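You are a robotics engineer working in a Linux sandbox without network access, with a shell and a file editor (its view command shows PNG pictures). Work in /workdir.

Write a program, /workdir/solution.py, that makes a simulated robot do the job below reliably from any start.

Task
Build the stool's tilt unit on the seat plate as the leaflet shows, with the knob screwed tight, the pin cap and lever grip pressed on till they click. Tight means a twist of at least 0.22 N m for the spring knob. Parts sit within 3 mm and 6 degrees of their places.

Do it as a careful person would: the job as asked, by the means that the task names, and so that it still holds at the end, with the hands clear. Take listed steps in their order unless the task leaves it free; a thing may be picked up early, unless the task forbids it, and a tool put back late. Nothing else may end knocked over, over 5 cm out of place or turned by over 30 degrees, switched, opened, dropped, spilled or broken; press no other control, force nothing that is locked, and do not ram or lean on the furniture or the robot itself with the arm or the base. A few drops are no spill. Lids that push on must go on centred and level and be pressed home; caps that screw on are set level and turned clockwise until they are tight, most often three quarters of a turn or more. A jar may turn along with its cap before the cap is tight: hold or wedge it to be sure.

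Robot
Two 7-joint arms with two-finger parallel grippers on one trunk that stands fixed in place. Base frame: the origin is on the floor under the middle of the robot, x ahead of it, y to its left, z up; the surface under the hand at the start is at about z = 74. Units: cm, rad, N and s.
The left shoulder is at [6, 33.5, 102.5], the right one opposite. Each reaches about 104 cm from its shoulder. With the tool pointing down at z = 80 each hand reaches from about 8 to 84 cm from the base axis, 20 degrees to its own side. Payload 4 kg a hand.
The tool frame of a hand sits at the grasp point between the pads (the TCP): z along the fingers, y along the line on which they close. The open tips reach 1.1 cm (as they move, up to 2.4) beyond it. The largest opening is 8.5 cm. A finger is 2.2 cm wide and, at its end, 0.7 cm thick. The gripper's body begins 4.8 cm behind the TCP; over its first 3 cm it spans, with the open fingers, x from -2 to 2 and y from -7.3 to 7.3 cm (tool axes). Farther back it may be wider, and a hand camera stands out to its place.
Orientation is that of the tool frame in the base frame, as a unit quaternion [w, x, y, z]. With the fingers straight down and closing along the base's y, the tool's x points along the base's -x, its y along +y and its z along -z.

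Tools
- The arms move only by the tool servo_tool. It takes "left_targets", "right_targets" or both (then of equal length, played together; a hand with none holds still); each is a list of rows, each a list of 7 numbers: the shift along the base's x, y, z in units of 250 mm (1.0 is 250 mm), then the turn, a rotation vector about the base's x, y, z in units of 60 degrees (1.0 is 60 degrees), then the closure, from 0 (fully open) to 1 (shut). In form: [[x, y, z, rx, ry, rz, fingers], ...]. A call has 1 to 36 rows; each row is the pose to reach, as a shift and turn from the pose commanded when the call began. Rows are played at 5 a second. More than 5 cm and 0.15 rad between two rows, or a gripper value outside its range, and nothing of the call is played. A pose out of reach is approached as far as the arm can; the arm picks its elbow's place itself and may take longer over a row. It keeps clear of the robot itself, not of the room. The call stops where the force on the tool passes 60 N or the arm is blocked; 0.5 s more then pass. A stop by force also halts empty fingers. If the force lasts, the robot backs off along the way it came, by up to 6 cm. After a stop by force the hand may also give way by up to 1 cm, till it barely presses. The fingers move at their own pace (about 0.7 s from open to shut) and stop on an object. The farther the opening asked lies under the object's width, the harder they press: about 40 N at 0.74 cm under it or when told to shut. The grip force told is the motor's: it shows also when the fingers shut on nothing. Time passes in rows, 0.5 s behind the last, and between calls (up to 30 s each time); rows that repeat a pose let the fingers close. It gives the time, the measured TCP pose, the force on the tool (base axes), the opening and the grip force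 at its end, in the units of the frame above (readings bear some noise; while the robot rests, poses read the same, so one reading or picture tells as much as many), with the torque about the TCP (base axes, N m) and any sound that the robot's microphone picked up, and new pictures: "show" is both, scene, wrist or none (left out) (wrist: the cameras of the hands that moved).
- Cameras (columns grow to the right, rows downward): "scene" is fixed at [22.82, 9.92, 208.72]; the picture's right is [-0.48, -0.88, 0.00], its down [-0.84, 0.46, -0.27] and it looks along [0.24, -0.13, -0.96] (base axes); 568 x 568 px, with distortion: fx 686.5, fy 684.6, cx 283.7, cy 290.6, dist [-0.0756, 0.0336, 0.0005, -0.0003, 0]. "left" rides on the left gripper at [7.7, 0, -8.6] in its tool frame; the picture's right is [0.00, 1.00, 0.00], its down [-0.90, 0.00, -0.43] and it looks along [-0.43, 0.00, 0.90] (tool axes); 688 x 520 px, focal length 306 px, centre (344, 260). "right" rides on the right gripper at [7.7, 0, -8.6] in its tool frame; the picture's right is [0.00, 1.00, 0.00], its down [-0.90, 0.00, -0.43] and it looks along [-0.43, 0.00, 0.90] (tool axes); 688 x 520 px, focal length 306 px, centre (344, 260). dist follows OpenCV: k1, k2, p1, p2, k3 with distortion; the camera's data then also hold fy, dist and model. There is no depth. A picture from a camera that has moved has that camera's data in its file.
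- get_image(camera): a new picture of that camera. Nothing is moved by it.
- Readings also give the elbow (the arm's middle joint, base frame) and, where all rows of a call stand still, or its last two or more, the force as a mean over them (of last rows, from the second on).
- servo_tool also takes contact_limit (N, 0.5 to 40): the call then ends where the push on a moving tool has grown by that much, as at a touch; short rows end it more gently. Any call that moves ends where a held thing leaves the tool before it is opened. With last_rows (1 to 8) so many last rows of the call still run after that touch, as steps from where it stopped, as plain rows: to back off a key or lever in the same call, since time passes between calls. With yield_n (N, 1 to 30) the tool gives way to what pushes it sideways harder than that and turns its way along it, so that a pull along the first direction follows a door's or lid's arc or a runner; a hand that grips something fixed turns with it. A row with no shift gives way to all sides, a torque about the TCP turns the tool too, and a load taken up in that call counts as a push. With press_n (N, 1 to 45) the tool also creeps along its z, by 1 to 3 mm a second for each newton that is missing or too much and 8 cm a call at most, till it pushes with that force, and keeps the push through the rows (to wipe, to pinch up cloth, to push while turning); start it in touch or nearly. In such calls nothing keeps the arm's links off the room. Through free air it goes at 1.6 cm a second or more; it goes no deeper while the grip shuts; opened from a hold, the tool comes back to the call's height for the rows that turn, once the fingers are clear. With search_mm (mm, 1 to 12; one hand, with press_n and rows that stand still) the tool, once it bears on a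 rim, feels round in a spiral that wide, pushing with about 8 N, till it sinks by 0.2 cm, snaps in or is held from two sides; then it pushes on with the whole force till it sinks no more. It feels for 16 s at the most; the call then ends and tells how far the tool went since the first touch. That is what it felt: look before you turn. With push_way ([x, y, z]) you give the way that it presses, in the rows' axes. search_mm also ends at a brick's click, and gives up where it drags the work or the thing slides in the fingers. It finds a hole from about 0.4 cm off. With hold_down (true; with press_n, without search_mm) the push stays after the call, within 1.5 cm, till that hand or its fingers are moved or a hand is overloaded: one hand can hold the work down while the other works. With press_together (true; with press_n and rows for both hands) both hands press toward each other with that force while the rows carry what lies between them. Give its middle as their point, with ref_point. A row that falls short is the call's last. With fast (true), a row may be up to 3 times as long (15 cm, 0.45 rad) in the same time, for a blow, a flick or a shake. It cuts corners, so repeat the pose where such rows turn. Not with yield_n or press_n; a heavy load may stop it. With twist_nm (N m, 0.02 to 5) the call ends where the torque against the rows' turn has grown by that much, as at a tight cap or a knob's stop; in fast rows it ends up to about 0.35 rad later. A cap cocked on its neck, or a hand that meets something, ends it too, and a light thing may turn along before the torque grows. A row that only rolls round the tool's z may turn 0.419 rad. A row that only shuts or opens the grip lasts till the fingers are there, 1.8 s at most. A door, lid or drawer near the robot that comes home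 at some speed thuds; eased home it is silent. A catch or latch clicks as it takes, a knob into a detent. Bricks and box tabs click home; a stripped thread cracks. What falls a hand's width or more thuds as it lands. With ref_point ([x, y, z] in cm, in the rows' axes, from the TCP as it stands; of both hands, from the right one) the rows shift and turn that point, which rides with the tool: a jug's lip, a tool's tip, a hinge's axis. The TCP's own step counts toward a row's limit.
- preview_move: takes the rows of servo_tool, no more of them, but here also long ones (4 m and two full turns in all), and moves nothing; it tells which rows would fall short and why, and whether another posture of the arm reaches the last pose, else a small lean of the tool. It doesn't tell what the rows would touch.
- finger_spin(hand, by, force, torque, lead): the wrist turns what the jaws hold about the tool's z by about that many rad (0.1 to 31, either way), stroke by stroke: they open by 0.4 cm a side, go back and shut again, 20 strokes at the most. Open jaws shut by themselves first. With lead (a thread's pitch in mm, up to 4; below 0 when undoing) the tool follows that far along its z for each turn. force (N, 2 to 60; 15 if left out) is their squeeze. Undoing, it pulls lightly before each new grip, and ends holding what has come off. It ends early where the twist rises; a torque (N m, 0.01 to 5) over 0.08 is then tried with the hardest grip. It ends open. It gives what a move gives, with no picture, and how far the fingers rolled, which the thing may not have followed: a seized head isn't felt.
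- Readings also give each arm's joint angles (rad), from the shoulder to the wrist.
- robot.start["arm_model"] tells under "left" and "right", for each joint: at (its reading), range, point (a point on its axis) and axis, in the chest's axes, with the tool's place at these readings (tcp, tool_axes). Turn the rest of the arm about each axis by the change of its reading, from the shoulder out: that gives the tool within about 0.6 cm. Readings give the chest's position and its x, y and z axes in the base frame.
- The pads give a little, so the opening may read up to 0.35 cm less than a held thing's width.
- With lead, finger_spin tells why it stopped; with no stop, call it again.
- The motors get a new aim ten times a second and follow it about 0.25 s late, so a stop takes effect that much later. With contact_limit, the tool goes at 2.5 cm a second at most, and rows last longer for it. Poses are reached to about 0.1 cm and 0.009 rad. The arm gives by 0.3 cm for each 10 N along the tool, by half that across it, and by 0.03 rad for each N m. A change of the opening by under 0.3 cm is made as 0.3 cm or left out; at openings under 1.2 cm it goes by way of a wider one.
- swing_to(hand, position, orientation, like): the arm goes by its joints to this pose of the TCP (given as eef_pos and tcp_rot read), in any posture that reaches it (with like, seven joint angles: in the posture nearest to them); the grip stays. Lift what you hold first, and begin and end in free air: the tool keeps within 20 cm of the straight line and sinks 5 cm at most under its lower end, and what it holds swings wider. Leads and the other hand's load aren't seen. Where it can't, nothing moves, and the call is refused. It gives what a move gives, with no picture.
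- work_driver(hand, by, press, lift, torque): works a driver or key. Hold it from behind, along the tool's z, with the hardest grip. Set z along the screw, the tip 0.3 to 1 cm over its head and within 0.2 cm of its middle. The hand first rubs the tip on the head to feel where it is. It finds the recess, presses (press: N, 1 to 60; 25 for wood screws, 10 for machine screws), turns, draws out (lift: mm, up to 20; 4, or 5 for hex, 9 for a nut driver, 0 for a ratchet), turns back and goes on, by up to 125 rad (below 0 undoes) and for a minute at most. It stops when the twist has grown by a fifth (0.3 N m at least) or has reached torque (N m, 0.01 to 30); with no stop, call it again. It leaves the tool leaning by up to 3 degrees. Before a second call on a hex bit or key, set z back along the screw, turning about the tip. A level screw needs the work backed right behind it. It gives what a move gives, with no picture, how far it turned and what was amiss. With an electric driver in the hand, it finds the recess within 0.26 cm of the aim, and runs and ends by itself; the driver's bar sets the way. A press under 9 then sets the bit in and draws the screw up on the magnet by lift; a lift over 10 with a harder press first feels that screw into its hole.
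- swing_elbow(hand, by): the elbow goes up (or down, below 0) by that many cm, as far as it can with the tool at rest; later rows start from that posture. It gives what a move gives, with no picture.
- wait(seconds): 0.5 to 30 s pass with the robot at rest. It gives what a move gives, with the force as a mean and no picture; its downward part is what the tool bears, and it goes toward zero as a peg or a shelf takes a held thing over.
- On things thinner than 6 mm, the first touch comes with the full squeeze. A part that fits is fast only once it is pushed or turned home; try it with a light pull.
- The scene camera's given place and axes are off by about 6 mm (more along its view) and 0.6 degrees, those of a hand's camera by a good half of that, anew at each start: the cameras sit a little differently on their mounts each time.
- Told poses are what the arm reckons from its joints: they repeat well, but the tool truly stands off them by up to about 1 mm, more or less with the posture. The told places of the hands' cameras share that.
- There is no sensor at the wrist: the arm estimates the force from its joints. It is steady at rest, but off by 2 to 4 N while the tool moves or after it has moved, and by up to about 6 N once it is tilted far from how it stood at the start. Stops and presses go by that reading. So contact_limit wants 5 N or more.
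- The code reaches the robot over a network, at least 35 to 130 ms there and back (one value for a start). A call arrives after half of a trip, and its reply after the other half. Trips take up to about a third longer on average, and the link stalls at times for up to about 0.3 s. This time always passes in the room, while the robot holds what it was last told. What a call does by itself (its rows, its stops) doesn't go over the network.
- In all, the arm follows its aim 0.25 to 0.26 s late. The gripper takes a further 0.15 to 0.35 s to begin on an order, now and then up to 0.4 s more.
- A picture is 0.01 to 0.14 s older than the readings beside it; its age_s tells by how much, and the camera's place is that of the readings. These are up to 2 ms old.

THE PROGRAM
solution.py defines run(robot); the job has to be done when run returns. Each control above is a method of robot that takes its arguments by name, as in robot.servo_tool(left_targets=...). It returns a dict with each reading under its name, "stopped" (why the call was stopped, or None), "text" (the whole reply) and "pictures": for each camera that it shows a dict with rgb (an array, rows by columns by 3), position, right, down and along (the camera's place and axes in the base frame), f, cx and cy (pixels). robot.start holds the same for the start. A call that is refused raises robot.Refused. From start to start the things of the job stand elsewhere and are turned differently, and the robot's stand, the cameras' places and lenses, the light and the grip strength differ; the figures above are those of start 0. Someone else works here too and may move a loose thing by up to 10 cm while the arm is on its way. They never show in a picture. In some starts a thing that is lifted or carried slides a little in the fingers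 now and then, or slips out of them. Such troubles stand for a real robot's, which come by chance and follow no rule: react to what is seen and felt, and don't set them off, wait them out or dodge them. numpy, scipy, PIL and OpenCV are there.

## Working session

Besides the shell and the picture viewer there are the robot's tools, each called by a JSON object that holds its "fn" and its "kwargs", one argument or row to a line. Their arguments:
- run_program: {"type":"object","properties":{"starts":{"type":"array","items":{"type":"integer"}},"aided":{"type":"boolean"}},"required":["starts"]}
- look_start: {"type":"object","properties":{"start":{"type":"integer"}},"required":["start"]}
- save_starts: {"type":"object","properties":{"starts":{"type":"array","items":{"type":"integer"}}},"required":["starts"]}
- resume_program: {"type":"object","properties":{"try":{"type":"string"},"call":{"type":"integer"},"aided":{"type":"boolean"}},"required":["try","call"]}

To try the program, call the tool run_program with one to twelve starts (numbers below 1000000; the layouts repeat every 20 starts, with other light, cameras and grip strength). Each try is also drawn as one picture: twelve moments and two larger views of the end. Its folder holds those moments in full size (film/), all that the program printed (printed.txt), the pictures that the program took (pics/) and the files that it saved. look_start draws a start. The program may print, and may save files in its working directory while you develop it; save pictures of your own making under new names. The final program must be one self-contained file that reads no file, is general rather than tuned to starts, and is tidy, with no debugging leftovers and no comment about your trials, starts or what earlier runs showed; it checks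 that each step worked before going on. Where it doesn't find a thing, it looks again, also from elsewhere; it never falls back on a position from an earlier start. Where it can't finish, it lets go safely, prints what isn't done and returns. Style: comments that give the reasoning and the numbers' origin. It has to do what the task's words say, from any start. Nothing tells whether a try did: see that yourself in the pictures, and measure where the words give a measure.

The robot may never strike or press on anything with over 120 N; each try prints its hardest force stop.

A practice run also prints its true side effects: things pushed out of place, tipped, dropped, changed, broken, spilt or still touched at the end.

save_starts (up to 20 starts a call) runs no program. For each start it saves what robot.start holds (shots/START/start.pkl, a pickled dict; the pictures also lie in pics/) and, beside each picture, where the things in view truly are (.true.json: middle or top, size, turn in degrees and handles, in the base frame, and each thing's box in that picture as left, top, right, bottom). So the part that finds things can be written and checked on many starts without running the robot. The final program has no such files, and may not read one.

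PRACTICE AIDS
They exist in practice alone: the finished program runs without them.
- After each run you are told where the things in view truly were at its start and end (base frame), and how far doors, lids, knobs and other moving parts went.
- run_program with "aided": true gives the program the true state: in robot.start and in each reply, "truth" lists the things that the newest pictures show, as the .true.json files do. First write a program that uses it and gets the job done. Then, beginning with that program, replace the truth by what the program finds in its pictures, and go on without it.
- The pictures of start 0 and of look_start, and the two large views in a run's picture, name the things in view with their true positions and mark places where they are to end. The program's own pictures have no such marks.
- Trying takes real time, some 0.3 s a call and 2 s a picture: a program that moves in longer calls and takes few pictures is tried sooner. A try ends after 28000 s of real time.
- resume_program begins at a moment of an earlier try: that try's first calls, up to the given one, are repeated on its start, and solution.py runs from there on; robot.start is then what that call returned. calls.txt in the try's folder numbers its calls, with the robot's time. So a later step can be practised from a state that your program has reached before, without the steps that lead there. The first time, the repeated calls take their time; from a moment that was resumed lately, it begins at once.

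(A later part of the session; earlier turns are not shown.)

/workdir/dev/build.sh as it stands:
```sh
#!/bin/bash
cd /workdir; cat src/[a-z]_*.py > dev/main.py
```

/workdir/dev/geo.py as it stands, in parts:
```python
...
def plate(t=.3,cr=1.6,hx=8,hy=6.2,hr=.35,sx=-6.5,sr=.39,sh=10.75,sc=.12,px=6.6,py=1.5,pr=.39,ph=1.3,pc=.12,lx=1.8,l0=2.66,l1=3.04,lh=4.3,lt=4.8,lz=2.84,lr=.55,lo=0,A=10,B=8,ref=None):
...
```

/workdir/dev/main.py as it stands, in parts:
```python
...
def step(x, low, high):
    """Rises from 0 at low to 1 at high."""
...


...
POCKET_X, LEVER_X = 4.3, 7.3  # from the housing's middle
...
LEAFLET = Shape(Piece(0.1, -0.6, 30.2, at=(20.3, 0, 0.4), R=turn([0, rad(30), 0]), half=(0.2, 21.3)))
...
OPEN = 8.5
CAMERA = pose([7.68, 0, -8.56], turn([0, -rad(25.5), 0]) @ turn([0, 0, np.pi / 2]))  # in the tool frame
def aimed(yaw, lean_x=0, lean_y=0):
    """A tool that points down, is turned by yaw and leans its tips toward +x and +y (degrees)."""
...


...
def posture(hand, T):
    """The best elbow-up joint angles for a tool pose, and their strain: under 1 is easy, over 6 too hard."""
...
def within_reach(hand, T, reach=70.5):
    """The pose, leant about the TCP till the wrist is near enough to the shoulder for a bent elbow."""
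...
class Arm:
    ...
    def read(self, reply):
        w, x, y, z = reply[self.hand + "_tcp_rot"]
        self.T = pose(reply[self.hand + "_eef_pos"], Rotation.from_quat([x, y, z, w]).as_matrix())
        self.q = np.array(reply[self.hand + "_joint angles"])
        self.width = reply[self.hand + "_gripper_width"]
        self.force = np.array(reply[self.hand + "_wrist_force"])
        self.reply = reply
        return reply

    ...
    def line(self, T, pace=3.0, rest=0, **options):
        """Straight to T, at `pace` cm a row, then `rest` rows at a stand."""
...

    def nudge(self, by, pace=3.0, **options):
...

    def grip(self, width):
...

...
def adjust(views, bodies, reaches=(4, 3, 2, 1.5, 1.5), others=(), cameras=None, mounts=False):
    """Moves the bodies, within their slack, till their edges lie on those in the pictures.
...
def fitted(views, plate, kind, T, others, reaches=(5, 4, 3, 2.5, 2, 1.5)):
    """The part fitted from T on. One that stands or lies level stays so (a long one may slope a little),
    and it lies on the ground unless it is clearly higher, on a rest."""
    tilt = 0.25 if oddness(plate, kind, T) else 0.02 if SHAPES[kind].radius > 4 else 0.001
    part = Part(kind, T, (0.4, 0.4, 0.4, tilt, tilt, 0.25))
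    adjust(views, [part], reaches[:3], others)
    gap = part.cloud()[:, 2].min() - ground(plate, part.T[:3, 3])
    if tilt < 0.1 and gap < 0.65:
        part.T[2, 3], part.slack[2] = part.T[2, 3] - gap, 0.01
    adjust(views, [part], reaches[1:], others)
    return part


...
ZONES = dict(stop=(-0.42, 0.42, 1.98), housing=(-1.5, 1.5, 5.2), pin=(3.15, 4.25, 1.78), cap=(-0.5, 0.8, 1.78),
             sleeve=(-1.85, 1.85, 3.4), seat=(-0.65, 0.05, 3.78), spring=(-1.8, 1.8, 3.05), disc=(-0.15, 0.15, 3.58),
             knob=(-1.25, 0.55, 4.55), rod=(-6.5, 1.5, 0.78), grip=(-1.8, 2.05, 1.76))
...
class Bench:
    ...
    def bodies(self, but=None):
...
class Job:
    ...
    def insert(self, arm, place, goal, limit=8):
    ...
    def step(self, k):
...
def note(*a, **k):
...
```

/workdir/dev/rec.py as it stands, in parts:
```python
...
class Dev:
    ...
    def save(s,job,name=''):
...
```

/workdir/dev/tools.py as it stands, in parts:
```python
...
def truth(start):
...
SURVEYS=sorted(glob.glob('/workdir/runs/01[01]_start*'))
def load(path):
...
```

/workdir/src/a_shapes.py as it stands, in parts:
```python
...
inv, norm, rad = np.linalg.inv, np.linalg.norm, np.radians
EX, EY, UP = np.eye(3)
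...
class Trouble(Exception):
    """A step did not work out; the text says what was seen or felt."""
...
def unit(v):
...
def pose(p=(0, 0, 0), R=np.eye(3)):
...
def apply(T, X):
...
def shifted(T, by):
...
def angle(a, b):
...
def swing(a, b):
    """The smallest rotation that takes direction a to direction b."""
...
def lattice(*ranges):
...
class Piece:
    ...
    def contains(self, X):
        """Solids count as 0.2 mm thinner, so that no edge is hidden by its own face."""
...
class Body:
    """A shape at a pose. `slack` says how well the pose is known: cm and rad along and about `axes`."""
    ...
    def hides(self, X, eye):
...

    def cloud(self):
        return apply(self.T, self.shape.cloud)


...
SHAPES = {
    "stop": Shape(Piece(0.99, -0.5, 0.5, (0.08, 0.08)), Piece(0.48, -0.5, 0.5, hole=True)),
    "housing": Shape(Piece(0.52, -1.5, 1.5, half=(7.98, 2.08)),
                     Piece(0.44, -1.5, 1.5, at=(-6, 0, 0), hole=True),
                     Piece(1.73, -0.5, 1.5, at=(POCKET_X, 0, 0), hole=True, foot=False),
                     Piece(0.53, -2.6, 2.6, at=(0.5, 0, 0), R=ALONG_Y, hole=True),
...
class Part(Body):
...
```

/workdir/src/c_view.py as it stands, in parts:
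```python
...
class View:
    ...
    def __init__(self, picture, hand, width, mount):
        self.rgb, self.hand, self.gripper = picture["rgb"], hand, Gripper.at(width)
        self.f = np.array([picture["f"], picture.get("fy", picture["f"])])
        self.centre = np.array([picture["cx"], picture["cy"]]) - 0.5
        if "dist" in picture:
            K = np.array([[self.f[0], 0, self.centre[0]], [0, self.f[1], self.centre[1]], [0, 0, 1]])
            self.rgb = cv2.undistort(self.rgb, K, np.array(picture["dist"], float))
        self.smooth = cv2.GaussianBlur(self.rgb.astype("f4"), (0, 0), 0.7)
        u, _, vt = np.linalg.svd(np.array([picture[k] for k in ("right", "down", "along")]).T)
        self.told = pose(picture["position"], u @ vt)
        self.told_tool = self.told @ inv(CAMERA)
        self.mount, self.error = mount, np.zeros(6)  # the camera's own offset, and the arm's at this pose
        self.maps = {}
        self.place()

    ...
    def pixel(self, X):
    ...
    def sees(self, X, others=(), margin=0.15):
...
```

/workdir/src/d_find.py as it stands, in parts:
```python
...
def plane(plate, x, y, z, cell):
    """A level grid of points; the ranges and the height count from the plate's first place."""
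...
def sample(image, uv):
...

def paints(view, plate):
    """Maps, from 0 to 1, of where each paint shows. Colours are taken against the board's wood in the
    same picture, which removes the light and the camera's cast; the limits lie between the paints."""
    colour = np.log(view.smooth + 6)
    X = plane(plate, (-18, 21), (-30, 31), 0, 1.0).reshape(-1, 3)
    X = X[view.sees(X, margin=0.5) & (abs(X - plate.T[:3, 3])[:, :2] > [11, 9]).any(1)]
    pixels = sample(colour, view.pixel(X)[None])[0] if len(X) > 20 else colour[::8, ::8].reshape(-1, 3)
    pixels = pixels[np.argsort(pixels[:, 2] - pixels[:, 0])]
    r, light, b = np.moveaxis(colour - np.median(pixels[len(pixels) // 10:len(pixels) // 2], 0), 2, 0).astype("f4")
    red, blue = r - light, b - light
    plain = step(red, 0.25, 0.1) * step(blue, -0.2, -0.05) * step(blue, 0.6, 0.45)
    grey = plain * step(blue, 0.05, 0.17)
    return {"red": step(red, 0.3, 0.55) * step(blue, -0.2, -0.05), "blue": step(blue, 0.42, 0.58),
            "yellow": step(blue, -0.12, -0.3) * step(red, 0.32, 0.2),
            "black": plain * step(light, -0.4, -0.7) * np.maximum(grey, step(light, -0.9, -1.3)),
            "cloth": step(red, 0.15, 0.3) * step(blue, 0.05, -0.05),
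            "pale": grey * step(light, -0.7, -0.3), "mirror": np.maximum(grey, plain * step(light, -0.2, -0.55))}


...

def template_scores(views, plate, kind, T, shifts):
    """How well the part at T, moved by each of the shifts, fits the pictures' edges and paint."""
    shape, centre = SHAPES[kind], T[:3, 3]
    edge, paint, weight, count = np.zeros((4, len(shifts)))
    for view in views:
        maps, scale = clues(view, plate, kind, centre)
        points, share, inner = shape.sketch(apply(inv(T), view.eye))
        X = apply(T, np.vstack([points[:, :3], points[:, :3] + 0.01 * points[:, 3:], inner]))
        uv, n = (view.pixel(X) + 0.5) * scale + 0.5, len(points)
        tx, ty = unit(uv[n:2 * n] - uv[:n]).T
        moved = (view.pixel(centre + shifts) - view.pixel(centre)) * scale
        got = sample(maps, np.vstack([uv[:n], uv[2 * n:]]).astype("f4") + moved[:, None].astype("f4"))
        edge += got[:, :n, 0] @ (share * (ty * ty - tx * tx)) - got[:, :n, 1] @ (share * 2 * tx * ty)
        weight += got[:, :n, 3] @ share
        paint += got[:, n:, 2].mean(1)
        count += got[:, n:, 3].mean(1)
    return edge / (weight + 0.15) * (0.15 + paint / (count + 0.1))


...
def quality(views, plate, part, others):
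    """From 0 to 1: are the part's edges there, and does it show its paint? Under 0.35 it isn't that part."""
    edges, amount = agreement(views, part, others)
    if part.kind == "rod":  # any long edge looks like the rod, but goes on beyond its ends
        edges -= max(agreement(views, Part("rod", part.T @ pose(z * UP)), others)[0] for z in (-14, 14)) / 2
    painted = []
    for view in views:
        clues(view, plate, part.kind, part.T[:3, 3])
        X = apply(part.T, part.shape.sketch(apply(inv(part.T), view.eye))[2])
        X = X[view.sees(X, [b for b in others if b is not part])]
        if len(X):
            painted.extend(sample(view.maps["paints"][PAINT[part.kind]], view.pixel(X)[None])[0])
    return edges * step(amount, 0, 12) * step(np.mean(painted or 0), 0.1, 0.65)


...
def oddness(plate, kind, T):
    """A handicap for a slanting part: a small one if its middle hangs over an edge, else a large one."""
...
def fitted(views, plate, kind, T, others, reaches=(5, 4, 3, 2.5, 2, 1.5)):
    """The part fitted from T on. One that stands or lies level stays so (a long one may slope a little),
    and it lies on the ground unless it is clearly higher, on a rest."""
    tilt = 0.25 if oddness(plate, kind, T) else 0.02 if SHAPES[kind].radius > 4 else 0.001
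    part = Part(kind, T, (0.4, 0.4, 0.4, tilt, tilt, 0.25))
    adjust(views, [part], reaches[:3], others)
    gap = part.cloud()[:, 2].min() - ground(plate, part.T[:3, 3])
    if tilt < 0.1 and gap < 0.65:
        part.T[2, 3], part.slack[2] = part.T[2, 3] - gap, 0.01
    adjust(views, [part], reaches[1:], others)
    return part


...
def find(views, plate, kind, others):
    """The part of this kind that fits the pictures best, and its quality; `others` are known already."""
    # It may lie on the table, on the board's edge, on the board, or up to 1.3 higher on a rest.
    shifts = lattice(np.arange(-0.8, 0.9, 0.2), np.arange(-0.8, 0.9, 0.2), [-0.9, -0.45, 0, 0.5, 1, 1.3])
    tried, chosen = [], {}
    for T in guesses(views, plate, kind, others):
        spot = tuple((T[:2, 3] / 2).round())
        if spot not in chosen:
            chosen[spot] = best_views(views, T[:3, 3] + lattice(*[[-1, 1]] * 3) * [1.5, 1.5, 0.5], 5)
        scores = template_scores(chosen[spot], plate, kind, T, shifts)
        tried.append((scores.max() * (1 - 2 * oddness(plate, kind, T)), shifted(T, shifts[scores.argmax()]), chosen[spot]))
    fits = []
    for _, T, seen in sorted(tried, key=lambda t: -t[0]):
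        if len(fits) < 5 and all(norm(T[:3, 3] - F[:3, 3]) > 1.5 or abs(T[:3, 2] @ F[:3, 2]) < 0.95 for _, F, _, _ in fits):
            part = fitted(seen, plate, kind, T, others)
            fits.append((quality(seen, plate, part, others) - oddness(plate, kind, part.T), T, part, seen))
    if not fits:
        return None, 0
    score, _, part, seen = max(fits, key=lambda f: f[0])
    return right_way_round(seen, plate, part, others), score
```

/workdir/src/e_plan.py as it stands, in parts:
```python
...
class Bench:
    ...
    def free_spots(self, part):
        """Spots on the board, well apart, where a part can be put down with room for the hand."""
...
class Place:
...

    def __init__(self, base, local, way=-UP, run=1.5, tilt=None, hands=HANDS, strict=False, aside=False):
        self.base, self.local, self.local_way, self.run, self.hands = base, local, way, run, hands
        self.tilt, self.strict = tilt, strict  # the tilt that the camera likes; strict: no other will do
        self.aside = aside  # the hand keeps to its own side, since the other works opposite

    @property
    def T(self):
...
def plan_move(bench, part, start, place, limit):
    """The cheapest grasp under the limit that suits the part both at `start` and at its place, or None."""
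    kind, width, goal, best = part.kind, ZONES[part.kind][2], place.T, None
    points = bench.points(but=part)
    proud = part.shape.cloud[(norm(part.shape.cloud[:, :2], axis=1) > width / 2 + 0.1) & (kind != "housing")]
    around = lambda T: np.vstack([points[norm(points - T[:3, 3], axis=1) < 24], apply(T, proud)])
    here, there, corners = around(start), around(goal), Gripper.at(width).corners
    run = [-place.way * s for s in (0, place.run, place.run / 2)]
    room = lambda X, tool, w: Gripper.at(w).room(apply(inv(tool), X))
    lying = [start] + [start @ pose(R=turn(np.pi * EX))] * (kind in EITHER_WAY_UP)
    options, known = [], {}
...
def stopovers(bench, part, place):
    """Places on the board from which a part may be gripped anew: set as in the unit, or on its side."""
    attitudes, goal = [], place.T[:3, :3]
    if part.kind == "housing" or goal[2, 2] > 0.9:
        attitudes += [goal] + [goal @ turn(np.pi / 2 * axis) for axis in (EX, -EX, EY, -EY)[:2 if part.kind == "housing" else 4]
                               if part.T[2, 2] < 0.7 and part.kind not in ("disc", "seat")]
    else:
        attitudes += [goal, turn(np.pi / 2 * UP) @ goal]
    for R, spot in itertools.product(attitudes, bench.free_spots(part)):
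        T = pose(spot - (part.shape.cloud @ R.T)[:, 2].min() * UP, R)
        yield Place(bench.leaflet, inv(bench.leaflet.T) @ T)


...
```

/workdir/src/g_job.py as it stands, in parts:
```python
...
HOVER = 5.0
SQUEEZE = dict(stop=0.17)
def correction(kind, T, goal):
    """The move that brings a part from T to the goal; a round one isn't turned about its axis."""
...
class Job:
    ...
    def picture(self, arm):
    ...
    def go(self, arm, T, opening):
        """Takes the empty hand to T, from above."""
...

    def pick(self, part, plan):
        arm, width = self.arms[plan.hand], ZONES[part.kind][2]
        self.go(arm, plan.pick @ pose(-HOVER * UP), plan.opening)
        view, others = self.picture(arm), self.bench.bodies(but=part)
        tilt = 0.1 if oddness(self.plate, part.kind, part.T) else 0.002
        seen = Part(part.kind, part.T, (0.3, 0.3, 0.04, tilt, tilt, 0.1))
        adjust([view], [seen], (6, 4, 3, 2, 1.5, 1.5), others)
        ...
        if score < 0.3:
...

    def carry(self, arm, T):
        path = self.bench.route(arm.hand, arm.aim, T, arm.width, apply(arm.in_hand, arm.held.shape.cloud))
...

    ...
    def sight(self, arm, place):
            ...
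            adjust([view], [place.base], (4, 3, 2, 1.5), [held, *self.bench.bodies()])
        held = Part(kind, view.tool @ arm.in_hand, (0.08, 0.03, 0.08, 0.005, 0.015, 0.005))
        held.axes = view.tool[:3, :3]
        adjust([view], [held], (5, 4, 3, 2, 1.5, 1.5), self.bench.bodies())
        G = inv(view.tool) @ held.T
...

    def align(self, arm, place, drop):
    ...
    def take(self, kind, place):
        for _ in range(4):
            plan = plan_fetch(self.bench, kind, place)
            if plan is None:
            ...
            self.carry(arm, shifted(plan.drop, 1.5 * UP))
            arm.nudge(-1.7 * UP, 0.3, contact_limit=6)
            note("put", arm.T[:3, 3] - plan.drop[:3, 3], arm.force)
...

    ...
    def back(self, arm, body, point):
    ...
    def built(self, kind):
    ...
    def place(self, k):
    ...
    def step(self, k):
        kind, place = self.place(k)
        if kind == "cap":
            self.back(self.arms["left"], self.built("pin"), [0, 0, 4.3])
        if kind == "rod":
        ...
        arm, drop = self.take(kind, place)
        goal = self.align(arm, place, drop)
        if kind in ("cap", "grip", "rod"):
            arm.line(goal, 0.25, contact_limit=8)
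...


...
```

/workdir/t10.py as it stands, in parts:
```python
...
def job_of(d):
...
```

```bash
cd /workdir; cat t8.py t8all.sh; python - <<'EOF'
p='src/d_find.py'; s=open(p).read()
s=s.replace('''    adjust(views, [part], reaches[:3], others)
    gap =''','''    adjust(views, [part], reaches[:3], others)
    if tilt > 0.1 and not oddness(plate, kind, part.T):
        z = part.T[:3, 2]
        level = swing(z, z * (UP if abs(z[2]) > 0.5 else 1 - UP)) @ part.T[:3, :3]
        return fitted(views, plate, kind, pose(part.T[:3, 3], level), others, reaches)
    gap =''')
s=s.replace('''    for _, T, seen in sorted(tried, key=lambda t: -t[0]):
        if len(fits) < 5 and all(''','''    for _, T, seen in sorted(tried, key=lambda t: -t[0]):
        if len(fits) == 5:
            break
        core = apply(T, 0.7 * SHAPES[kind].cloud)
        if max(body.fills(core).mean() for body in others) < 0.2 and all(
                ''')
open(p,'w').write(s)
p='src/a_shapes.py'; s=open(p).read()
s=s.replace('''    def cloud(self):
        return apply(self.T''','''    def fills(self, X):
        return np.any([solid.contains(apply(inv(self.T), X)) for solid in self.shape.solids], axis=0)

    def cloud(self):
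        return apply(self.T''')
open(p,'w').write(s)
p='src/e_plan.py'; s=open(p).read()
s=s.replace("strict=False, aside=False):","strict=False, aside=False, fall=0):")
s=s.replace('''since the other works opposite
''','''since the other works opposite
        self.fall = fall  # how high above its place the part is let go
''')
s=s.replace("ZONES[part.kind][2], place.T, None","ZONES[part.kind][2], shifted(place.T, place.fall * UP), None")
s=s.replace("    for R, spot in itertools.product(attitudes, bench.free_spots(part)):","    for fall, R, spot in itertools.product((0, 0.7), attitudes, bench.free_spots(part)):")
s=s.replace("inv(bench.leaflet.T) @ T)","inv(bench.leaflet.T) @ T, fall=fall)")
open(p,'w').write(s)
p='src/g_job.py'; s=open(p).read()
s=s.replace("            arm.nudge(-1.7 * UP, 0.3, contact_limit=6)","            arm.nudge(-1.6 * UP, 0.3, contact_limit=6)")
open(p,'w').write(s)
EOF
bash dev/build.sh; rm runs/01[01]_*/parts.pkl
cat > t13.py <<'EOF'
from t10 import *
from scipy.optimize import linear_sum_assignment as lsa
for d in SURVEYS[int(sys.argv[1])::2]:
    j,st=job_of(d); tr=truth(st); L=j.bench.loose
    D=np.array([[norm(p.T[:3,3]-t['centre']) if p.kind==t['kind'] else 99 for t in tr] for p in L])
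    print(st,[f"{L[a].kind} d{D[a,b]:.1f} t{angle(L[a].T[:3,2],UP):.0f}/{tr[b]['tilt']}" for a,b in zip(*lsa(D)) if D[a,b]>0.25 or abs(abs(90-angle(L[a].T[:3,2],UP))-abs(90-tr[b]['tilt']))>2],flush=True)
EOF
(python t13.py 0 > /tmp/a.txt &  python t13.py 1 > /tmp/b.txt; wait); cat /tmp/a.txt /tmp/b.txt
```

```text
import sys; sys.path.insert(0,'dev')
from tools import *
from main import *
import time
ims=[];lab=[]
for d in SURVEYS:
    if len(sys.argv)>1 and d.split('start')[-1] not in sys.argv[1:]: continue
    views,plate,st=survey(d)
    tr=truth(st); others=[plate,Body(LEAFLET,plate.T)]; line=''; t0=time.time()
    for kind in ['housing','stop','stop','stop','cap','spring','pin','knob','grip','disc','seat','rod','sleeve']:
        p,q=find(views,plate,kind,others)
        if p is None: line+=f' {kind}:NONE'; continue
        others.append(p)
        t=min((t for t in tr if t['kind']==kind),key=lambda t:norm(p.T[:3,3]-t['centre']))
        e=norm(p.T[:3,3]-t['centre']-[0,0,.08]); tilt=angle(p.T[:3,2],UP); tt=t['tilt']
        if kind in EITHER_WAY_UP: tilt=min(tilt,180-tilt); tt=min(tt,180-tt)
        bad=e>0.25 or abs(tilt-tt)>6 or (kind in('pin','rod','cap','grip') and p.T[1,2]<0.99)
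        line+=f" {kind}:{q:.2f}"+(f"[e{e:.2f} t{tilt:.0f}/{tt} y{p.T[1,2]:.1f}]" if bad else '')
        if bad:
            for v in best_views(views,p.cloud()[::9],2): ims.append(overlay(v,[p],size=220,half=1.6*p.shape.radius*306/28)); lab.append(f'{st} {kind} {q:.2f}')
    print(st,f'{time.time()-t0:.0f}s',line,flush=True)
if ims: sheet(ims[:48],8,labels=lab[:48])
export OMP_NUM_THREADS=1 OPENBLAS_NUM_THREADS=1
(python t8.py 23 24 27 35 28 20 > /tmp/a.txt) & sed 's/sheet(ims\[:48\],8,/sheet(ims[:48],8,"pics\/c.png",/' t8.py > /tmp/t8b.py; python /tmp/t8b.py 29 31 33 34 36 38; wait; cat /tmp/a.txt
23 []
35 ['stop d0.1 t2/0', 'grip d0.1 t87/90']
24 ['stop d0.1 t3/0']
29 ['stop d0.1 t3/0']
33 ['stop d0.1 t3/0', 'stop d0.0 t3/0']
36 ['stop d0.1 t3/0', 'stop d0.1 t2/0', 'stop d0.2 t28/15', 'knob d0.4 t13/22']
28 ['stop d0.0 t4/0', 'knob d0.1 t11/0']
20 ['stop d0.1 t3/0', 'stop d0.1 t3/0']
27 ['stop d0.1 t3/0', 'stop d0.2 t2/0']
31 ['stop d0.0 t3/0', 'stop d0.2 t3/0', 'seat d0.1 t2/0']
34 ['stop d0.0 t2/0', 'stop d0.1 t3/0', 'stop d0.1 t3/0']
38 ['stop d0.1 t3/0', 'stop d0.1 t2/0', 'seat d0.1 t2/0']
```

```bash
cd /workdir; python - <<'EOF'
p='src/d_find.py'; s=open(p).read()
a=s.index('    if tilt > 0.1 and not oddness(plate, kind, part.T):'); b=s.index('    gap = part.cloud()')
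blk=s[a:b]; s=s[:a]+s[b:]
s=s.replace("    adjust(views, [part], reaches[1:], others)\n","    adjust(views, [part], reaches[1:], others)\n"+blk)
open(p,'w').write(s)
EOF
bash dev/build.sh; sed -n '/^def fitted/,/^def right_way/p' src/d_find.py; cat > solution.py <<'EOF'
import sys,pickle,traceback; sys.path.insert(0,'/workdir/dev')
import main as M, rec
def run(robot):
    d=rec.Dev(M,robot,125); j=d.load('/workdir/runs/013_start1/state125_s4.pkl')
    try:
        for k in range(5,10):
            j.step(k); d.save(j,f'_s{k}')
    except Exception: d.note(traceback.format_exc()[-700:])
EOF
```

```text
def fitted(views, plate, kind, T, others, reaches=(5, 4, 3, 2.5, 2, 1.5)):
    """The part fitted from T on. One that stands or lies level stays so (a long one may slope a little),
    and it lies on the ground unless it is clearly higher, on a rest."""
    tilt = 0.25 if oddness(plate, kind, T) else 0.02 if SHAPES[kind].radius > 4 else 0.001
    part = Part(kind, T, (0.4, 0.4, 0.4, tilt, tilt, 0.25))
    adjust(views, [part], reaches[:3], others)
    gap = part.cloud()[:, 2].min() - ground(plate, part.T[:3, 3])
    if tilt < 0.1 and gap < 0.65:
        part.T[2, 3], part.slack[2] = part.T[2, 3] - gap, 0.01
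    adjust(views, [part], reaches[1:], others)
    if tilt > 0.1 and not oddness(plate, kind, part.T):
        z = part.T[:3, 2]
        level = swing(z, z * (UP if abs(z[2]) > 0.5 else 1 - UP)) @ part.T[:3, :3]
        return fitted(views, plate, kind, pose(part.T[:3, 3], level), others, reaches)
    return part


def right_way_round(views, plate, part, others):
```

{"fn": "resume_program", "kwargs": {
  "try": "013_start1",
  "call": 125
}}

```text
start 1: the program ran to its end; ended at 320 s after 21 calls; force stops 0; side effects: none; picture: runs/015_start1/film.png
truly, at the start (base frame, cm): rubber stop middle [53.5, -6.6, 75.4], turned 130.0 degrees; rubber stop middle [74.3, 32.7, 75.4], turned -54.0 degrees; rubber stop middle [64.7, 18.9, 75.4], turned -90.0 degrees; rocker housing middle [50.0, 27.2, 76.4], turned -162.0 degrees; pivot pin middle [75.6, 24.8, 76.8], turned 0.0 degrees; lift sleeve middle [47.3, -3.5, 76.9], turned -139.0 degrees; spring seat middle [68.9, -22.6, 75.6], turned 41.0 degrees; coil spring middle [59.2, -24.7, 76.9], turned -138.0 degrees; spring disc middle [78.2, -12.6, 76.0], turned -90.0 degrees; lever rod middle [50.7, -16.6, 76.8], turned -180.0 degrees; pin cap middle [56.1, -21.8, 76.8], turned 0.0 degrees; spring knob middle [81.9, -24.6, 76.2], turned 150.0 degrees; lever grip middle [56.1, -12.5, 76.8], turned 0.0 degrees; orange t-shirt middle [66.8, -46.4, 76.4], its own corners (two of the hem, then the upper outer ends) [[48.0, -46.7, 74.2], [64.3, -43.7, 74.1], [56.7, -37.8, 74.1], [66.2, -58.3, 76.5]], the middle of its top edge [66.2, -42.3, 78.8], 21% lying open; seat plate middle [64.7, 3.4, 80.3], turned -90.0 degrees; tilt kit board middle [75.7, 3.4, 75.4], turned -90.0 degrees
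truly, at the end (base frame, cm): rubber stop middle [71.2, 4.8, 75.8], turned -50.0 degrees; rocker housing middle [64.2, 3.4, 77.8], turned -90.0 degrees; pivot pin middle [64.7, 3.3, 77.8], turned 180.0 degrees; lift sleeve middle [47.3, -3.5, 76.9], turned -139.0 degrees; spring seat middle [68.9, -22.6, 75.6], turned 41.0 degrees; coil spring middle [59.2, -24.7, 76.9], turned -138.0 degrees; spring disc middle [78.2, -12.6, 76.0], turned -90.0 degrees; lever rod middle [50.7, -16.6, 76.8], turned -180.0 degrees; pin cap middle [48.0, 14.5, 75.8], turned 0.0 degrees; spring knob middle [81.9, -24.6, 76.2], turned 150.0 degrees; lever grip middle [56.1, -12.5, 76.8], turned 0.0 degrees; seat plate middle [64.7, 3.4, 80.3], turned -90.0 degrees; tilt kit board middle [75.7, 3.4, 75.4], turned -90.0 degrees; tilt leaflet middle [94.5, 3.4, 88.2], turned -90.0 degrees
```

```bash
cd /workdir; cat $(ls -d runs/* | tail -1)/notes.txt | cut -c1-200
```

```text
[130 8s] back [-0.01  0.04  0.05] [-0.9  1.2  3. ] 
[130 17s] plan cap right 1.55 [-0.15  0.    2.21] [1. 0. 0.] [-16.    11.     0.89] 
[133 71s] hover cap [ 0.05 -0.05 -0.03] 0.66 <o133>
[136 85s] grip 1.76 1.78 30.9 [ 1.6 -0.4  1.4] 
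[140 122s] put [-0.05  0.02  0.04] [-0.1  0.9  1.5] 
[142 133s] plan cap right 2.83 [-0.99  0.    2.39] [-0.94  0.    0.34] True 
[146 182s] hover cap [0.02 0.08 0.01] 0.19 <o146>
[146 182s] Traceback (most recent call last):
  File "solution.py", line 7, in run
    j.step(k); d.save(j,f'_s{k}')
    ~~~~~~^^^
  File "/workdir/dev/main.py", line 1329, in step
    arm, drop = self.take(kind, place)
                ~~~~~~~~~^^^^^^^^^^^^^
  File "/workdir/dev/main.py", line 1274, in take
    self.pick(plan.part, plan)
    ~~~~~~~~~^^^^^^^^^^^^^^^^^
  File "/workdir/dev/main.py", line 1174, in pick
    raise Trouble(f"the {part.kind} is not where it was")
main.Trouble: the cap is not where it was
 
```

```bash
cd /workdir; python - <<'EOF'
p='src/d_find.py'; s=open(p).read()
a=s.index('def paints('); b=s.index('def template_scores(')
s=s[:a]+'''def paint_map(view, plate, paint):
    """From 0 to 1, where a paint shows. Colours are taken against the board's wood in the same
    picture, which removes the light and the camera's cast; the limits lie between the paints."""
    if view.paint[0] != paint:
        colour = np.log(view.smooth + 6)
        X = plane(plate, (-18, 21), (-30, 31), 0, 1.0).reshape(-1, 3)
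        X = X[view.sees(X, margin=0.5) & (abs(X - plate.T[:3, 3])[:, :2] > [11, 9]).any(1)]
        pixels = sample(colour, view.pixel(X)[None])[0] if len(X) > 20 else colour[::8, ::8].reshape(-1, 3)
        pixels = pixels[np.argsort(pixels[:, 2] - pixels[:, 0])]
        r, light, b = np.moveaxis(colour - np.median(pixels[len(pixels) // 10:len(pixels) // 2], 0), 2, 0)
        red, blue = r - light, b - light
        plain = step(red, 0.25, 0.1) * step(blue, -0.2, -0.05) * step(blue, 0.6, 0.45)
        grey = plain * step(blue, 0.05, 0.17)
        view.paint = paint, {
            "red": step(red, 0.3, 0.55) * step(blue, -0.2, -0.05), "blue": step(blue, 0.42, 0.58),
            "yellow": step(blue, -0.12, -0.3) * step(red, 0.32, 0.2),
            "black": plain * step(light, -0.4, -0.7) * np.maximum(grey, step(light, -0.9, -1.3)),
            "cloth": step(red, 0.15, 0.3) * step(blue, 0.05, -0.05), "pale": grey * step(light, -0.7, -0.3),
            "mirror": np.maximum(grey, plain * step(light, -0.2, -0.55))}[paint].astype("f4"), {}
    return view.paint[1]


PAINT = dict(stop="red", cap="blue", spring="yellow", pin="yellow", housing="black", knob="black", grip="black",
             seat="pale", disc="pale", rod="pale", sleeve="mirror")
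EITHER_WAY_UP = ("stop", "sleeve", "spring", "disc")


def clues(view, plate, kind, at):
    """Four maps at about 10 pixels a cm near `at`: the edges (as cos and sin of twice their angle), the
    part's paint, and what fingers and leaflet leave free. Also the scale against the picture."""
    level = int(np.clip(round(2 * np.log2(view.f[0] / max(apply(view.back, at)[2], 5) / 10)), 0, 3))
    painted, known = paint_map(view, plate, PAINT[kind]), view.paint[2]
    if view.free is None:
        v, u = np.mgrid[2:view.rgb.shape[0]:4, 2:view.rgb.shape[1]:4]
        rays = np.dstack([(np.dstack([u, v]) - view.centre) / view.f, np.ones(u.shape)]).reshape(-1, 3)
        free = view.sees(apply(view.T, rays * 20), margin=0.25)
        free &= ~Body(LEAFLET, plate.home).hides(apply(view.T, rays * 90), view.eye)
        view.free = free.reshape(u.shape).astype("f4")
    if level not in known:
        scale = 2 ** (-level / 2)
        small = cv2.resize(view.smooth, None, fx=scale, fy=scale, interpolation=cv2.INTER_AREA)
        fit = lambda image: cv2.resize(image, small.shape[1::-1], interpolation=cv2.INTER_AREA)
        dx, dy = (cv2.Sobel(small, -1, *order, scale=1 / 8) for order in ((1, 0), (0, 1)))
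        edges = np.dstack([(dx * dx - dy * dy).sum(2), 2 * (dx * dy).sum(2)])
        edges = cv2.GaussianBlur(edges / ((dx * dx + dy * dy).sum(2, keepdims=True) + 9 ** 2), (0, 0), 0.9)
        maps = np.dstack([edges, fit(painted), np.ones(small.shape[:2], "f4")])
        known[level] = np.pad(maps * fit(view.free)[..., None], ((1, 1), (1, 1), (0, 0))), scale
    return known[level]


'''+s[b:]
s=s.replace('''        clues(view, plate, part.kind, part.T[:3, 3])
''','')
s=s.replace('sample(view.maps["paints"][PAINT[part.kind]], ','sample(paint_map(view, plate, PAINT[part.kind]), ')
open(p,'w').write(s)
p='src/c_view.py'; s=open(p).read()
s=s.replace("        self.maps = {}\n","        self.paint, self.free = (None,), None  # maps worked out from the picture, kept for reuse\n")
open(p,'w').write(s)

p='src/g_job.py'; s=open(p).read()
a=s.index('    def pick(self'); b=s.index('    def carry(')
s=s[:a]+'''    def search(self, arm, part):
        """Finds a part that isn't where it was: from three sides above that spot, then all over the board."""
        poses = []
        for yaw in range(0, 360, 20):
            R = aimed(yaw)
            eye = np.r_[part.T[:2, 3], self.plate.T[2, 3] + 28] + 7 * R[:, 0]
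            T = within_reach(arm.hand, pose(eye - R @ CAMERA[:3, 3], R), 69.5)
            poses.append((posture(arm.hand, T)[1] + angle(T[:3, 2], -UP) / 20, T))
        arm.asked, views = OPEN, []
        for _ in range(3):
            _, T = min(poses, key=lambda p: p[0] + sum(step(angle(p[1][:3, 0], v.tool[:3, 0]), 100, 0) * 5 for v in views))
            self.go(arm, T, OPEN)
            views.append(self.picture(arm))
        found, score = find(views, self.plate, part.kind, self.bench.bodies(but=part))
        note("search", part.kind, score, found and found.T[:3, 3] - part.T[:3, 3])
        if score < 0.4:
            raise Trouble(f"the {part.kind} is nowhere to be seen")
        part.T = found.T

    def pick(self, plan):
        part = plan.part
        arm, width = self.arms[plan.hand], ZONES[part.kind][2]
        self.go(arm, plan.pick @ pose(-HOVER * UP), plan.opening)
        view, others = self.picture(arm), self.bench.bodies(but=part)
        tilt = 0.1 if oddness(self.plate, part.kind, part.T) else 0.002
        shifts, fits = lattice(*[np.arange(-1.5, 1.6, 0.15)] * 2, [0]), []
        for shift in (0, shifts[template_scores([view], self.plate, part.kind, part.T, shifts).argmax()]):
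            seen = Part(part.kind, shifted(part.T, shift), (0.3, 0.3, 0.04, tilt, tilt, 0.1))
            adjust([view], [seen], (6, 4, 3, 2, 1.5, 1.5), others)
            fits.append((quality([view], self.plate, seen, others), seen))
        score, seen = max(fits, key=lambda f: f[0])
        note("hover", part.kind, seen.T[:3, 3] - part.T[:3, 3], score, view=view, bodies=[seen])
        if score < 0.35:
            return self.search(arm, part)
        pick, moved = correction(part.kind, part.T, seen.T) @ plan.pick, norm(seen.T[:3, 3] - part.T[:3, 3])
        part.T = seen.T
        if moved > 0.4:
            return
        arm.line(pick @ pose(-2.5 * UP), 1.5)
        if not arm.line(pick, 0.5, rest=1, contact_limit=10):
            arm.grip(width - SQUEEZE.get(part.kind, 1.0))
        note("grip", arm.width, width, arm.reply[arm.hand + "_grasp_force"], arm.force)
        if abs(arm.width - width + 0.03) > 0.13:
            arm.grip(plan.opening)
            arm.line(arm.aim @ pose(-HOVER * UP), 1.5)
            return self.search(arm, part)
        self.bench.loose.remove(part)
        arm.held, arm.in_hand = part, inv(arm.T) @ pick @ plan.in_hand
        arm.in_hand[1, 3] = 0
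        arm.nudge(2 * UP, 0.7)

'''+s[b:]
s=s.replace('''        for _ in range(4):
            plan = plan_fetch''','''        for _ in range(8):
            plan = plan_fetch''')
s=s.replace('''            self.pick(plan.part, plan)
''','''            self.pick(plan)
            if arm.held is None:
                continue
''')
s=s.replace('''        held = Part(kind, view.tool @ arm.in_hand, (0.08, 0.03, 0.08, 0.005, 0.015, 0.005))
        held.axes = view.tool[:3, :3]
''','''        held = Part(kind, view.tool @ arm.in_hand, (0.1, 0.03, 0.012, 0.005, 0.01, 0.005))
        ray = unit(held.T[:3, 3] - view.eye)
        held.axes = np.c_[unit(np.cross(view.tool[:3, 1], ray)), view.tool[:3, 1], ray]
''')
a=s.index('        if kind == "cap":\n            self.back'); b=s.index('        goal = self.align(arm, place, drop)\n        if kind in')
s=s[:a]+'''        arm, drop = self.take(kind, place)
        if kind in ("cap", "rod"):
            self.carry(arm, shifted(drop, -place.way * (place.run + 4) + 3 * UP))
        if kind == "cap":
            self.back(self.arms["left"], self.built("pin"), [0, 0, 4.3])
        if kind == "rod":
            self.back(self.arms["left"], self.built("housing"), [LEVER_X, 2.6, 0])
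'''+s[b:]
open(p,'w').write(s)
EOF
bash dev/build.sh; (while true; do echo $(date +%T) $(free -m | sed -n 2p) $(ps -eo rss,comm | grep python | awk '{printf "%d ", $1/1024}'); sleep 15; done > /tmp/mon.txt 2>&1 &) ; echo ok
```

```text
ok
```

{"fn": "resume_program", "kwargs": {
  "try": "013_start1",
  "call": 125
}}

```text
start 1: the program ran to its end; ended at 557 s after 114 calls; force stops 0; side effects: none; picture: runs/016_start1/film.png
truly, at the start (base frame, cm): rubber stop middle [53.5, -6.6, 75.4], turned 130.0 degrees; rubber stop middle [74.3, 32.7, 75.4], turned -54.0 degrees; rubber stop middle [64.7, 18.9, 75.4], turned -90.0 degrees; rocker housing middle [50.0, 27.2, 76.4], turned -162.0 degrees; pivot pin middle [75.6, 24.8, 76.8], turned 0.0 degrees; lift sleeve middle [47.3, -3.5, 76.9], turned -139.0 degrees; spring seat middle [68.9, -22.6, 75.6], turned 41.0 degrees; coil spring middle [59.2, -24.7, 76.9], turned -138.0 degrees; spring disc middle [78.2, -12.6, 76.0], turned -90.0 degrees; lever rod middle [50.7, -16.6, 76.8], turned -180.0 degrees; pin cap middle [56.1, -21.8, 76.8], turned 0.0 degrees; spring knob middle [81.9, -24.6, 76.2], turned 150.0 degrees; lever grip middle [56.1, -12.5, 76.8], turned 0.0 degrees; orange t-shirt middle [66.8, -46.4, 76.4], its own corners (two of the hem, then the upper outer ends) [[48.0, -46.7, 74.2], [64.3, -43.7, 74.1], [56.7, -37.8, 74.1], [66.2, -58.3, 76.5]], the middle of its top edge [66.2, -42.3, 78.8], 21% lying open; seat plate middle [64.7, 3.4, 80.3], turned -90.0 degrees; tilt kit board middle [75.7, 3.4, 75.4], turned -90.0 degrees
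truly, at the end (base frame, cm): rocker housing middle [64.4, 3.6, 77.8], turned -89.0 degrees; pivot pin middle [64.9, 3.6, 77.8], turned -179.0 degrees; lift sleeve middle [68.8, 3.6, 78.9], turned 123.0 degrees; spring seat middle [58.5, 3.6, 80.0], turned 40.0 degrees; spring disc middle [58.4, 3.6, 84.2], turned 49.0 degrees; lever rod middle [50.7, -16.6, 76.8], turned 180.0 degrees; pin cap middle [65.0, -0.4, 77.7], turned 1.0 degrees; spring knob middle [81.9, -24.6, 76.2], turned 150.0 degrees; lever grip middle [56.1, -12.5, 76.8], turned 0.0 degrees; seat plate middle [64.9, 3.7, 80.3], turned -89.0 degrees; tilt kit board middle [75.7, 3.4, 75.4], turned -90.0 degrees; tilt leaflet middle [94.5, 3.4, 88.2], turned -90.0 degrees
```

```bash
cd /workdir; cat $(ls -d runs/* | tail -1)/notes.txt | cut -c1-200; tail -4 /tmp/mon.txt
```

```text
[125 9s] plan cap right 1.55 [-0.15  0.    2.21] [1. 0. 0.] [-16.    11.     0.89] 
[130 27s] hover cap [ 0.06 -0.08 -0.03] 0.66 <o130>
[133 33s] grip 1.76 1.78 32.4 [ 1.2 -0.8 -1.6] 
[137 47s] put [ 0.03  0.02 -0.01] [-0.5 -0.2  0.1] 
[139 52s] plan cap right 2.83 [-0.99  0.    2.39] [-0.94  0.    0.34] True 
[143 61s] hover cap [ 0.07  0.06 -0.03] 0.78 <o143>
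[146 65s] grip 1.76 1.78 35.1 [ 0.4  1.6 -1.5] 
[153 94s] back [0.01 0.05 0.02] [-0.6  1.9  1.5] 
[155 104s] unit 0.66 2 [-0.06 -0.04] 0.02 
[155 104s] sight cap in hand [-0.04  0.03 -0.03] [-0.02  0.48 -0.04] (0.57, 36.72) <o155>
[155 104s] align [-0.06 -0.14 -0.04] [ 0.73 -0.   -0.12] 
[157 116s] on [-0.02  0.02 -0.07] [ 0.1 -1.1  0.3] False [] 
[158 126s] press 10 [ 0.02  0.16 -0.03] [-2.6 -9.8  0.6] 1.76 [] 
[158 126s] [-0.04 -0.14 -0.04] [-1.7  4.2  2.7] 
[159 138s] press 20 [0.36 0.71 0.03] [ -1.9 -19.    2.4] 1.76 [] 
[159 138s] [-0.4  -0.85 -0.07] [-0.2 10.1  3.6] 
[160 151s] press 30 [ 0.26  1.23 -0.05] [ -1.3 -26.7   4.5] 1.76 [] 
[160 151s] [-0.66 -2.08 -0.02] [-2.4 18.6  5. ] 
[161 165s] press 40 [ 0.27  1.32 -0.03] [ -2.8 -39.    5.2] 1.76 [] 
[161 165s] [-0.93 -3.4   0.01] [ 1.4 25.6  5. ] 
[162 175s] press 1 [-0.57 -0.98 -0.01] [ 1.8 -6.8 -0.9] 1.76 [] 
[165 196s] unit 0.6 3 [0.15 0.24] 0.99 
[165 196s] placed cap [-0.06 -0.02  0.01] 1.16 (0.76, 53.49) <o165>
[166 203s] plan sleeve left 0.94 [-0.57  0.    2.65] [ 0.34  0.   -0.94] True 
[172 223s] hover sleeve [ 0.01 -0.01  0.  ] 0.55 <o172>
[175 229s] grip 3.36 3.4 32.0 [-2.1 -0.4  1. ] 
[180 247s] unit 0.7 1 [0.16 0.27] 0.85 
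[180 247s] sight sleeve in hand [0.01 0.03 0.02] [-0.04 -0.38 -0.01] (0.69, 97.29) <o180>
[180 247s] align [0.   0.14 0.14] [-0.28 -0.83  0.  ] 
[182 253s] in -0.27 [-0.3  0.7  3.3] False 3.36 [] 
[185 261s] unit 0.79 1 [0.23 0.35] 0.83 
[185 261s] placed sleeve [ 0.06 -0.06 -0.38] 0.83 (0.85, 67.07) <o185>
[185 262s] plan seat right 1.26 [0.   0.   1.72] [ 0.  0. -1.] True 
[190 276s] hover seat [ 0.   -0.04  0.02] 0.74 <o190>
[193 282s] grip 3.8 3.78 33.6 [ 0.5  0.3 -0.2] 
[197 292s] unit 0.64 1 [0.2  0.31] 0.98 
[197 292s] sight seat in hand [0.04 0.04 0.03] [-0.11 -0.33 -0.01] (0.69, 96.79) <o197>
[197 292s] align [-0.01 -0.06 -0.01] [-0.31 -0.5  -0.  ] 
[200 303s] in 0.08 [-0.1 -0.4  4.3] False 3.8 [] 
[203 309s] unit 0.72 1 [0.2  0.21] 0.9 
[203 309s] placed seat [0.03 0.03 0.13] 1.97 (0.7, 93.09) <o203>
[203 310s] plan spring right 0.9 [-0.57  0.    2.44] [ 0.34  0.   -0.94] True 
[207 319s] hover spring [0.06 0.03 0.05] 0.63 <o207>
[210 325s] grip 3.08 3.05 34.2 [-0.5  2.3 -1.7] 
[214 336s] unit 0.75 1 [0.17 0.22] 0.87 
[214 336s] sight spring in hand [0.02 0.04 0.01] [ 0.28 -0.97  0.08] (0.62, 74.73) <o214>
[214 336s] align [ 0.07  0.   -0.05] [1.12 0.2  0.  ] 
[217 345s] in 0.28 [-3.6 -1.3  5.7] False 3.08 [] 
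[218 427s] search 0.16 [0.08 0.25 0.16] ['the right tool went since the first touch: [0.02, 0.22, -0.09]'] 
[219 432s] in 0.16 [-4.4 -4.3 11.5] False 3.08 [] 
[222 439s] unit 0.75 1 [0.21 0.17] 0.83 
[222 439s] placed spring [0.04 0.09 0.24] 0.71 (0.44, 78.54) <o222>
[222 439s] plan disc right 0.82 [0.   0.   1.64] [ 0.34  0.   -0.94] True 
[226 447s] hover disc [-0.05 -0.02 -0.01] 0.87 <o226>
[229 454s] grip 3.56 3.58 33.3 [ 0.9  0.1 -0.1] 
[234 471s] unit 0.76 1 [0.23 0.17] 0.85 
[234 471s] sight disc in hand [0.03 0.03 0.03] [-0.09  0.37 -0.03] (0.75, 65.25) <o234>
[234 471s] align [ 0.12  0.   -0.  ] [ 0.16 -0.35  0.  ] 
[236 478s] in 0.09 [-1.3  0.1  4.3] False 3.56 [] 
[239 487s] unit 0.79 1 [0.26 0.22] 0.84 
[239 487s] placed disc [-0.07  0.05  0.26] 0.9 (0.79, 54.7) <o239>
13:31:12 Mem: 3984 378 3650 13 158 3605 20 14 100
13:31:27 Mem: 3984 366 3668 13 147 3618 20 14 100
13:31:42 Mem: 3984 371 3662 13 149 3612 20 14 100
13:31:57 Mem: 3984 333 3690 13 170 3651 20 15
```

```bash
cd /workdir; grep -v -E '^chest|joint|elbow' runs/016_start1/log.txt | sed -n '/^## 157/,/^## 164/p' | cut -c1-200 | awk '/^##/{printf "\n%s\n",$0;next}{printf "%s | ",$0}' | sed 's/left_/L/g;s/right_/R/g;s/_force//g;s/gripper_//g'; grep -i -c click runs/016_start1/log.txt; python dev/mont.py pics/a.png 4 0 runs/016_start1/o{155,165,180,185,203,214,222,239}*.jpg
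```

```text
## 157 servo_tool {'Rtargets': '8 rows to [0.0, 1.8, 0.01, 0.0, 0.0, 0.0, 0.91]', 'contact_limit': 8} stopped=None
t: 362.7 | Leef_pos: [64.73, 9.86, 79.34] | Ltcp_rot: [0.183, 0.682, 0.684, -0.184] | Lwrist: [-0.2, 1.7, 1.7] | Lmoment: [0.07, 0.04, -0.06] | Lwidth: 0.0 | Lgrasp: 28.2 | Reef_pos: [64.73, -2.46, 79.74] | Rtcp_rot: [-0.126, 0.698, -0.694, -0.124] | Rwrist: [0.1, -1.1, 0.3] | Rmoment: [0.11, -0.01, 0.04] | Rwidth: 1.76 | Rgrasp: 35.4 | 
## 158 servo_tool {'Rtargets': '10 rows to [0.0, 0.0, 0.0, 0.0, 0.0, 0.0, 0.91]', 'press_n': 10, 'push_way': [0.0023925986556287836, 0.9999931378977526, 0.002828361553853291]} stopped=None
t: 365.3 | Leef_pos: [64.74, 10.0, 79.34] | Ltcp_rot: [0.182, 0.682, 0.685, -0.183] | Lwrist: [-1.7, 4.2, 2.7] | Lmean force: [-1.57, 3.9, 2.67] | Lmoment: [0.19, -0.19, 0.06] | Lwidth: 0.0 | Lgrasp: 28.3 | Reef_pos: [64.75, -2.3, 79.71] | Rtcp_rot: [-0.123, 0.697, -0.695, -0.126] | Rwrist: [-2.6, -9.8, 0.6] | Rmean force: [-1.95, -8.15, 0.29] | Rmoment: [-0.12, 0.07, 0.21] | Rwidth: 1.76 | Rgrasp: 35.4 | 
## 159 servo_tool {'Rtargets': '10 rows to [0.0, 0.0, 0.0, 0.0, 0.0, 0.0, 0.91]', 'press_n': 20, 'push_way': [0.0023925986556287836, 0.9999931378977526, 0.002828361553853291]} stopped=None
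t: 367.9 | Leef_pos: [64.9, 10.58, 79.35] | Ltcp_rot: [0.181, 0.681, 0.687, -0.179] | Lwrist: [-0.2, 10.1, 3.6] | Lmean force: [-0.73, 8.51, 3.35] | Lmoment: [0.2, 0.04, -0.19] | Lwidth: 0.0 | Lgrasp: 28.8 | Reef_pos: [65.11, -1.59, 79.74] | Rtcp_rot: [0.12, -0.695, 0.698, 0.122] | Rwrist: [-1.9, -19.0, 2.4] | Rmean force: [-1.63, -16.43, 1.49] | Rmoment: [-0.15, 0.09, 0.27] | Rwidth: 1.76 | Rgrasp: 35.3 | 
## 160 servo_tool {'Rtargets': '10 rows to [0.0, 0.0, 0.0, 0.0, 0.0, 0.0, 0.91]', 'press_n': 30, 'push_way': [0.0023925986556287836, 0.9999931378977526, 0.002828361553853291]} stopped=None
t: 370.4 | Leef_pos: [65.05, 11.28, 79.37] | Ltcp_rot: [0.179, 0.679, 0.69, -0.176] | Lwrist: [-2.4, 18.6, 5.0] | Lmean force: [-1.75, 16.85, 4.58] | Lmoment: [0.34, -0.12, 0.0] | Lwidth: 0.0 | Lgrasp: 28.1 | Reef_pos: [65.37, -0.36, 79.69] | Rtcp_rot: [0.118, -0.694, 0.7, 0.117] | Rwrist: [-1.3, -26.7, 4.5] | Rmean force: [-1.43, -24.73, 3.12] | Rmoment: [-0.34, 0.1, 0.34] | Rwidth: 1.76 | Rgrasp: 36.9 | 
## 161 servo_tool {'Rtargets': '10 rows to [0.0, 0.0, 0.0, 0.0, 0.0, 0.0, 0.91]', 'press_n': 40, 'push_way': [0.0023925986556287836, 0.9999931378977526, 0.002828361553853291]} stopped=None
t: 373.0 | Leef_pos: [65.38, 12.19, 79.37] | Ltcp_rot: [0.177, 0.679, 0.692, -0.17] | Lwrist: [1.4, 25.6, 5.0] | Lmean force: [0.65, 24.55, 5.52] | Lmoment: [0.67, 0.43, 0.03] | Lwidth: 0.0 | Lgrasp: 27.7 | Reef_pos: [65.64, 0.96, 79.66] | Rtcp_rot: [0.112, -0.693, 0.703, 0.112] | Rwrist: [-2.8, -39.0, 5.2] | Rmean force: [-2.35, -33.96, 5.3] | Rmoment: [-0.54, 0.02, 0.34] | Rwidth: 1.76 | Rgrasp: 36.0 | 
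## 162 servo_tool {'Rtargets': '5 rows to [0.0, 0.0, 0.0, 0.0, 0.0, 0.0, 0.91]', 'press_n': 1, 'push_way': [0.0023925986556287836, 0.9999931378977526, 0.002828361553853291]} stopped=None
t: 374.5 | Leef_pos: [65.21, 11.36, 79.36] | Ltcp_rot: [0.18, 0.68, 0.689, -0.174] | Lwrist: [0.9, 19.6, 4.5] | Lmean force: [0.47, 21.98, 4.88] | Lmoment: [0.34, 0.15, 0.04] | Lwidth: 0.0 | Lgrasp: 27.7 | Reef_pos: [65.07, -0.02, 79.65] | Rtcp_rot: [0.124, -0.694, 0.698, 0.122] | Rwrist: [1.8, -6.8, -0.9] | Rmean force: [1.25, -16.76, 0.54] | Rmoment: [-0.66, 0.0, 0.02] | Rwidth: 1.76 | Rgrasp: 35.7 | 
## 163 servo_tool {'Rtargets': '3 rows to [0.0, 0.0, 0.0, 0.0, 0.0, 0.0, 0.7]'} stopped=None
t: 376.1 | Leef_pos: [65.2, 11.33, 79.35] | Ltcp_rot: [0.18, 0.68, 0.689, -0.174] | Lwrist: [1.2, 19.3, 4.7] | Lmean force: [1.13, 19.35, 4.62] | Lmoment: [0.31, 0.08, 0.06] | Lwidth: 0.0 | Lgrasp: 28.1 | Reef_pos: [64.88, 0.03, 79.59] | Rtcp_rot: [0.122, -0.694, 0.699, 0.123] | Rwrist: [-1.5, -10.0, -1.1] | Rmean force: [-1.29, -9.34, -0.47] | Rmoment: [-0.15, -0.11, -0.08] | Rwidth: 2.6 | Rgrasp: 0.1 | 
## 164 servo_tool {'Rtargets': '7 rows to [-0.02, -1.37, 3.76, 0.0, 0.0, 0.0, 0.7]'} stopped=None
0
```

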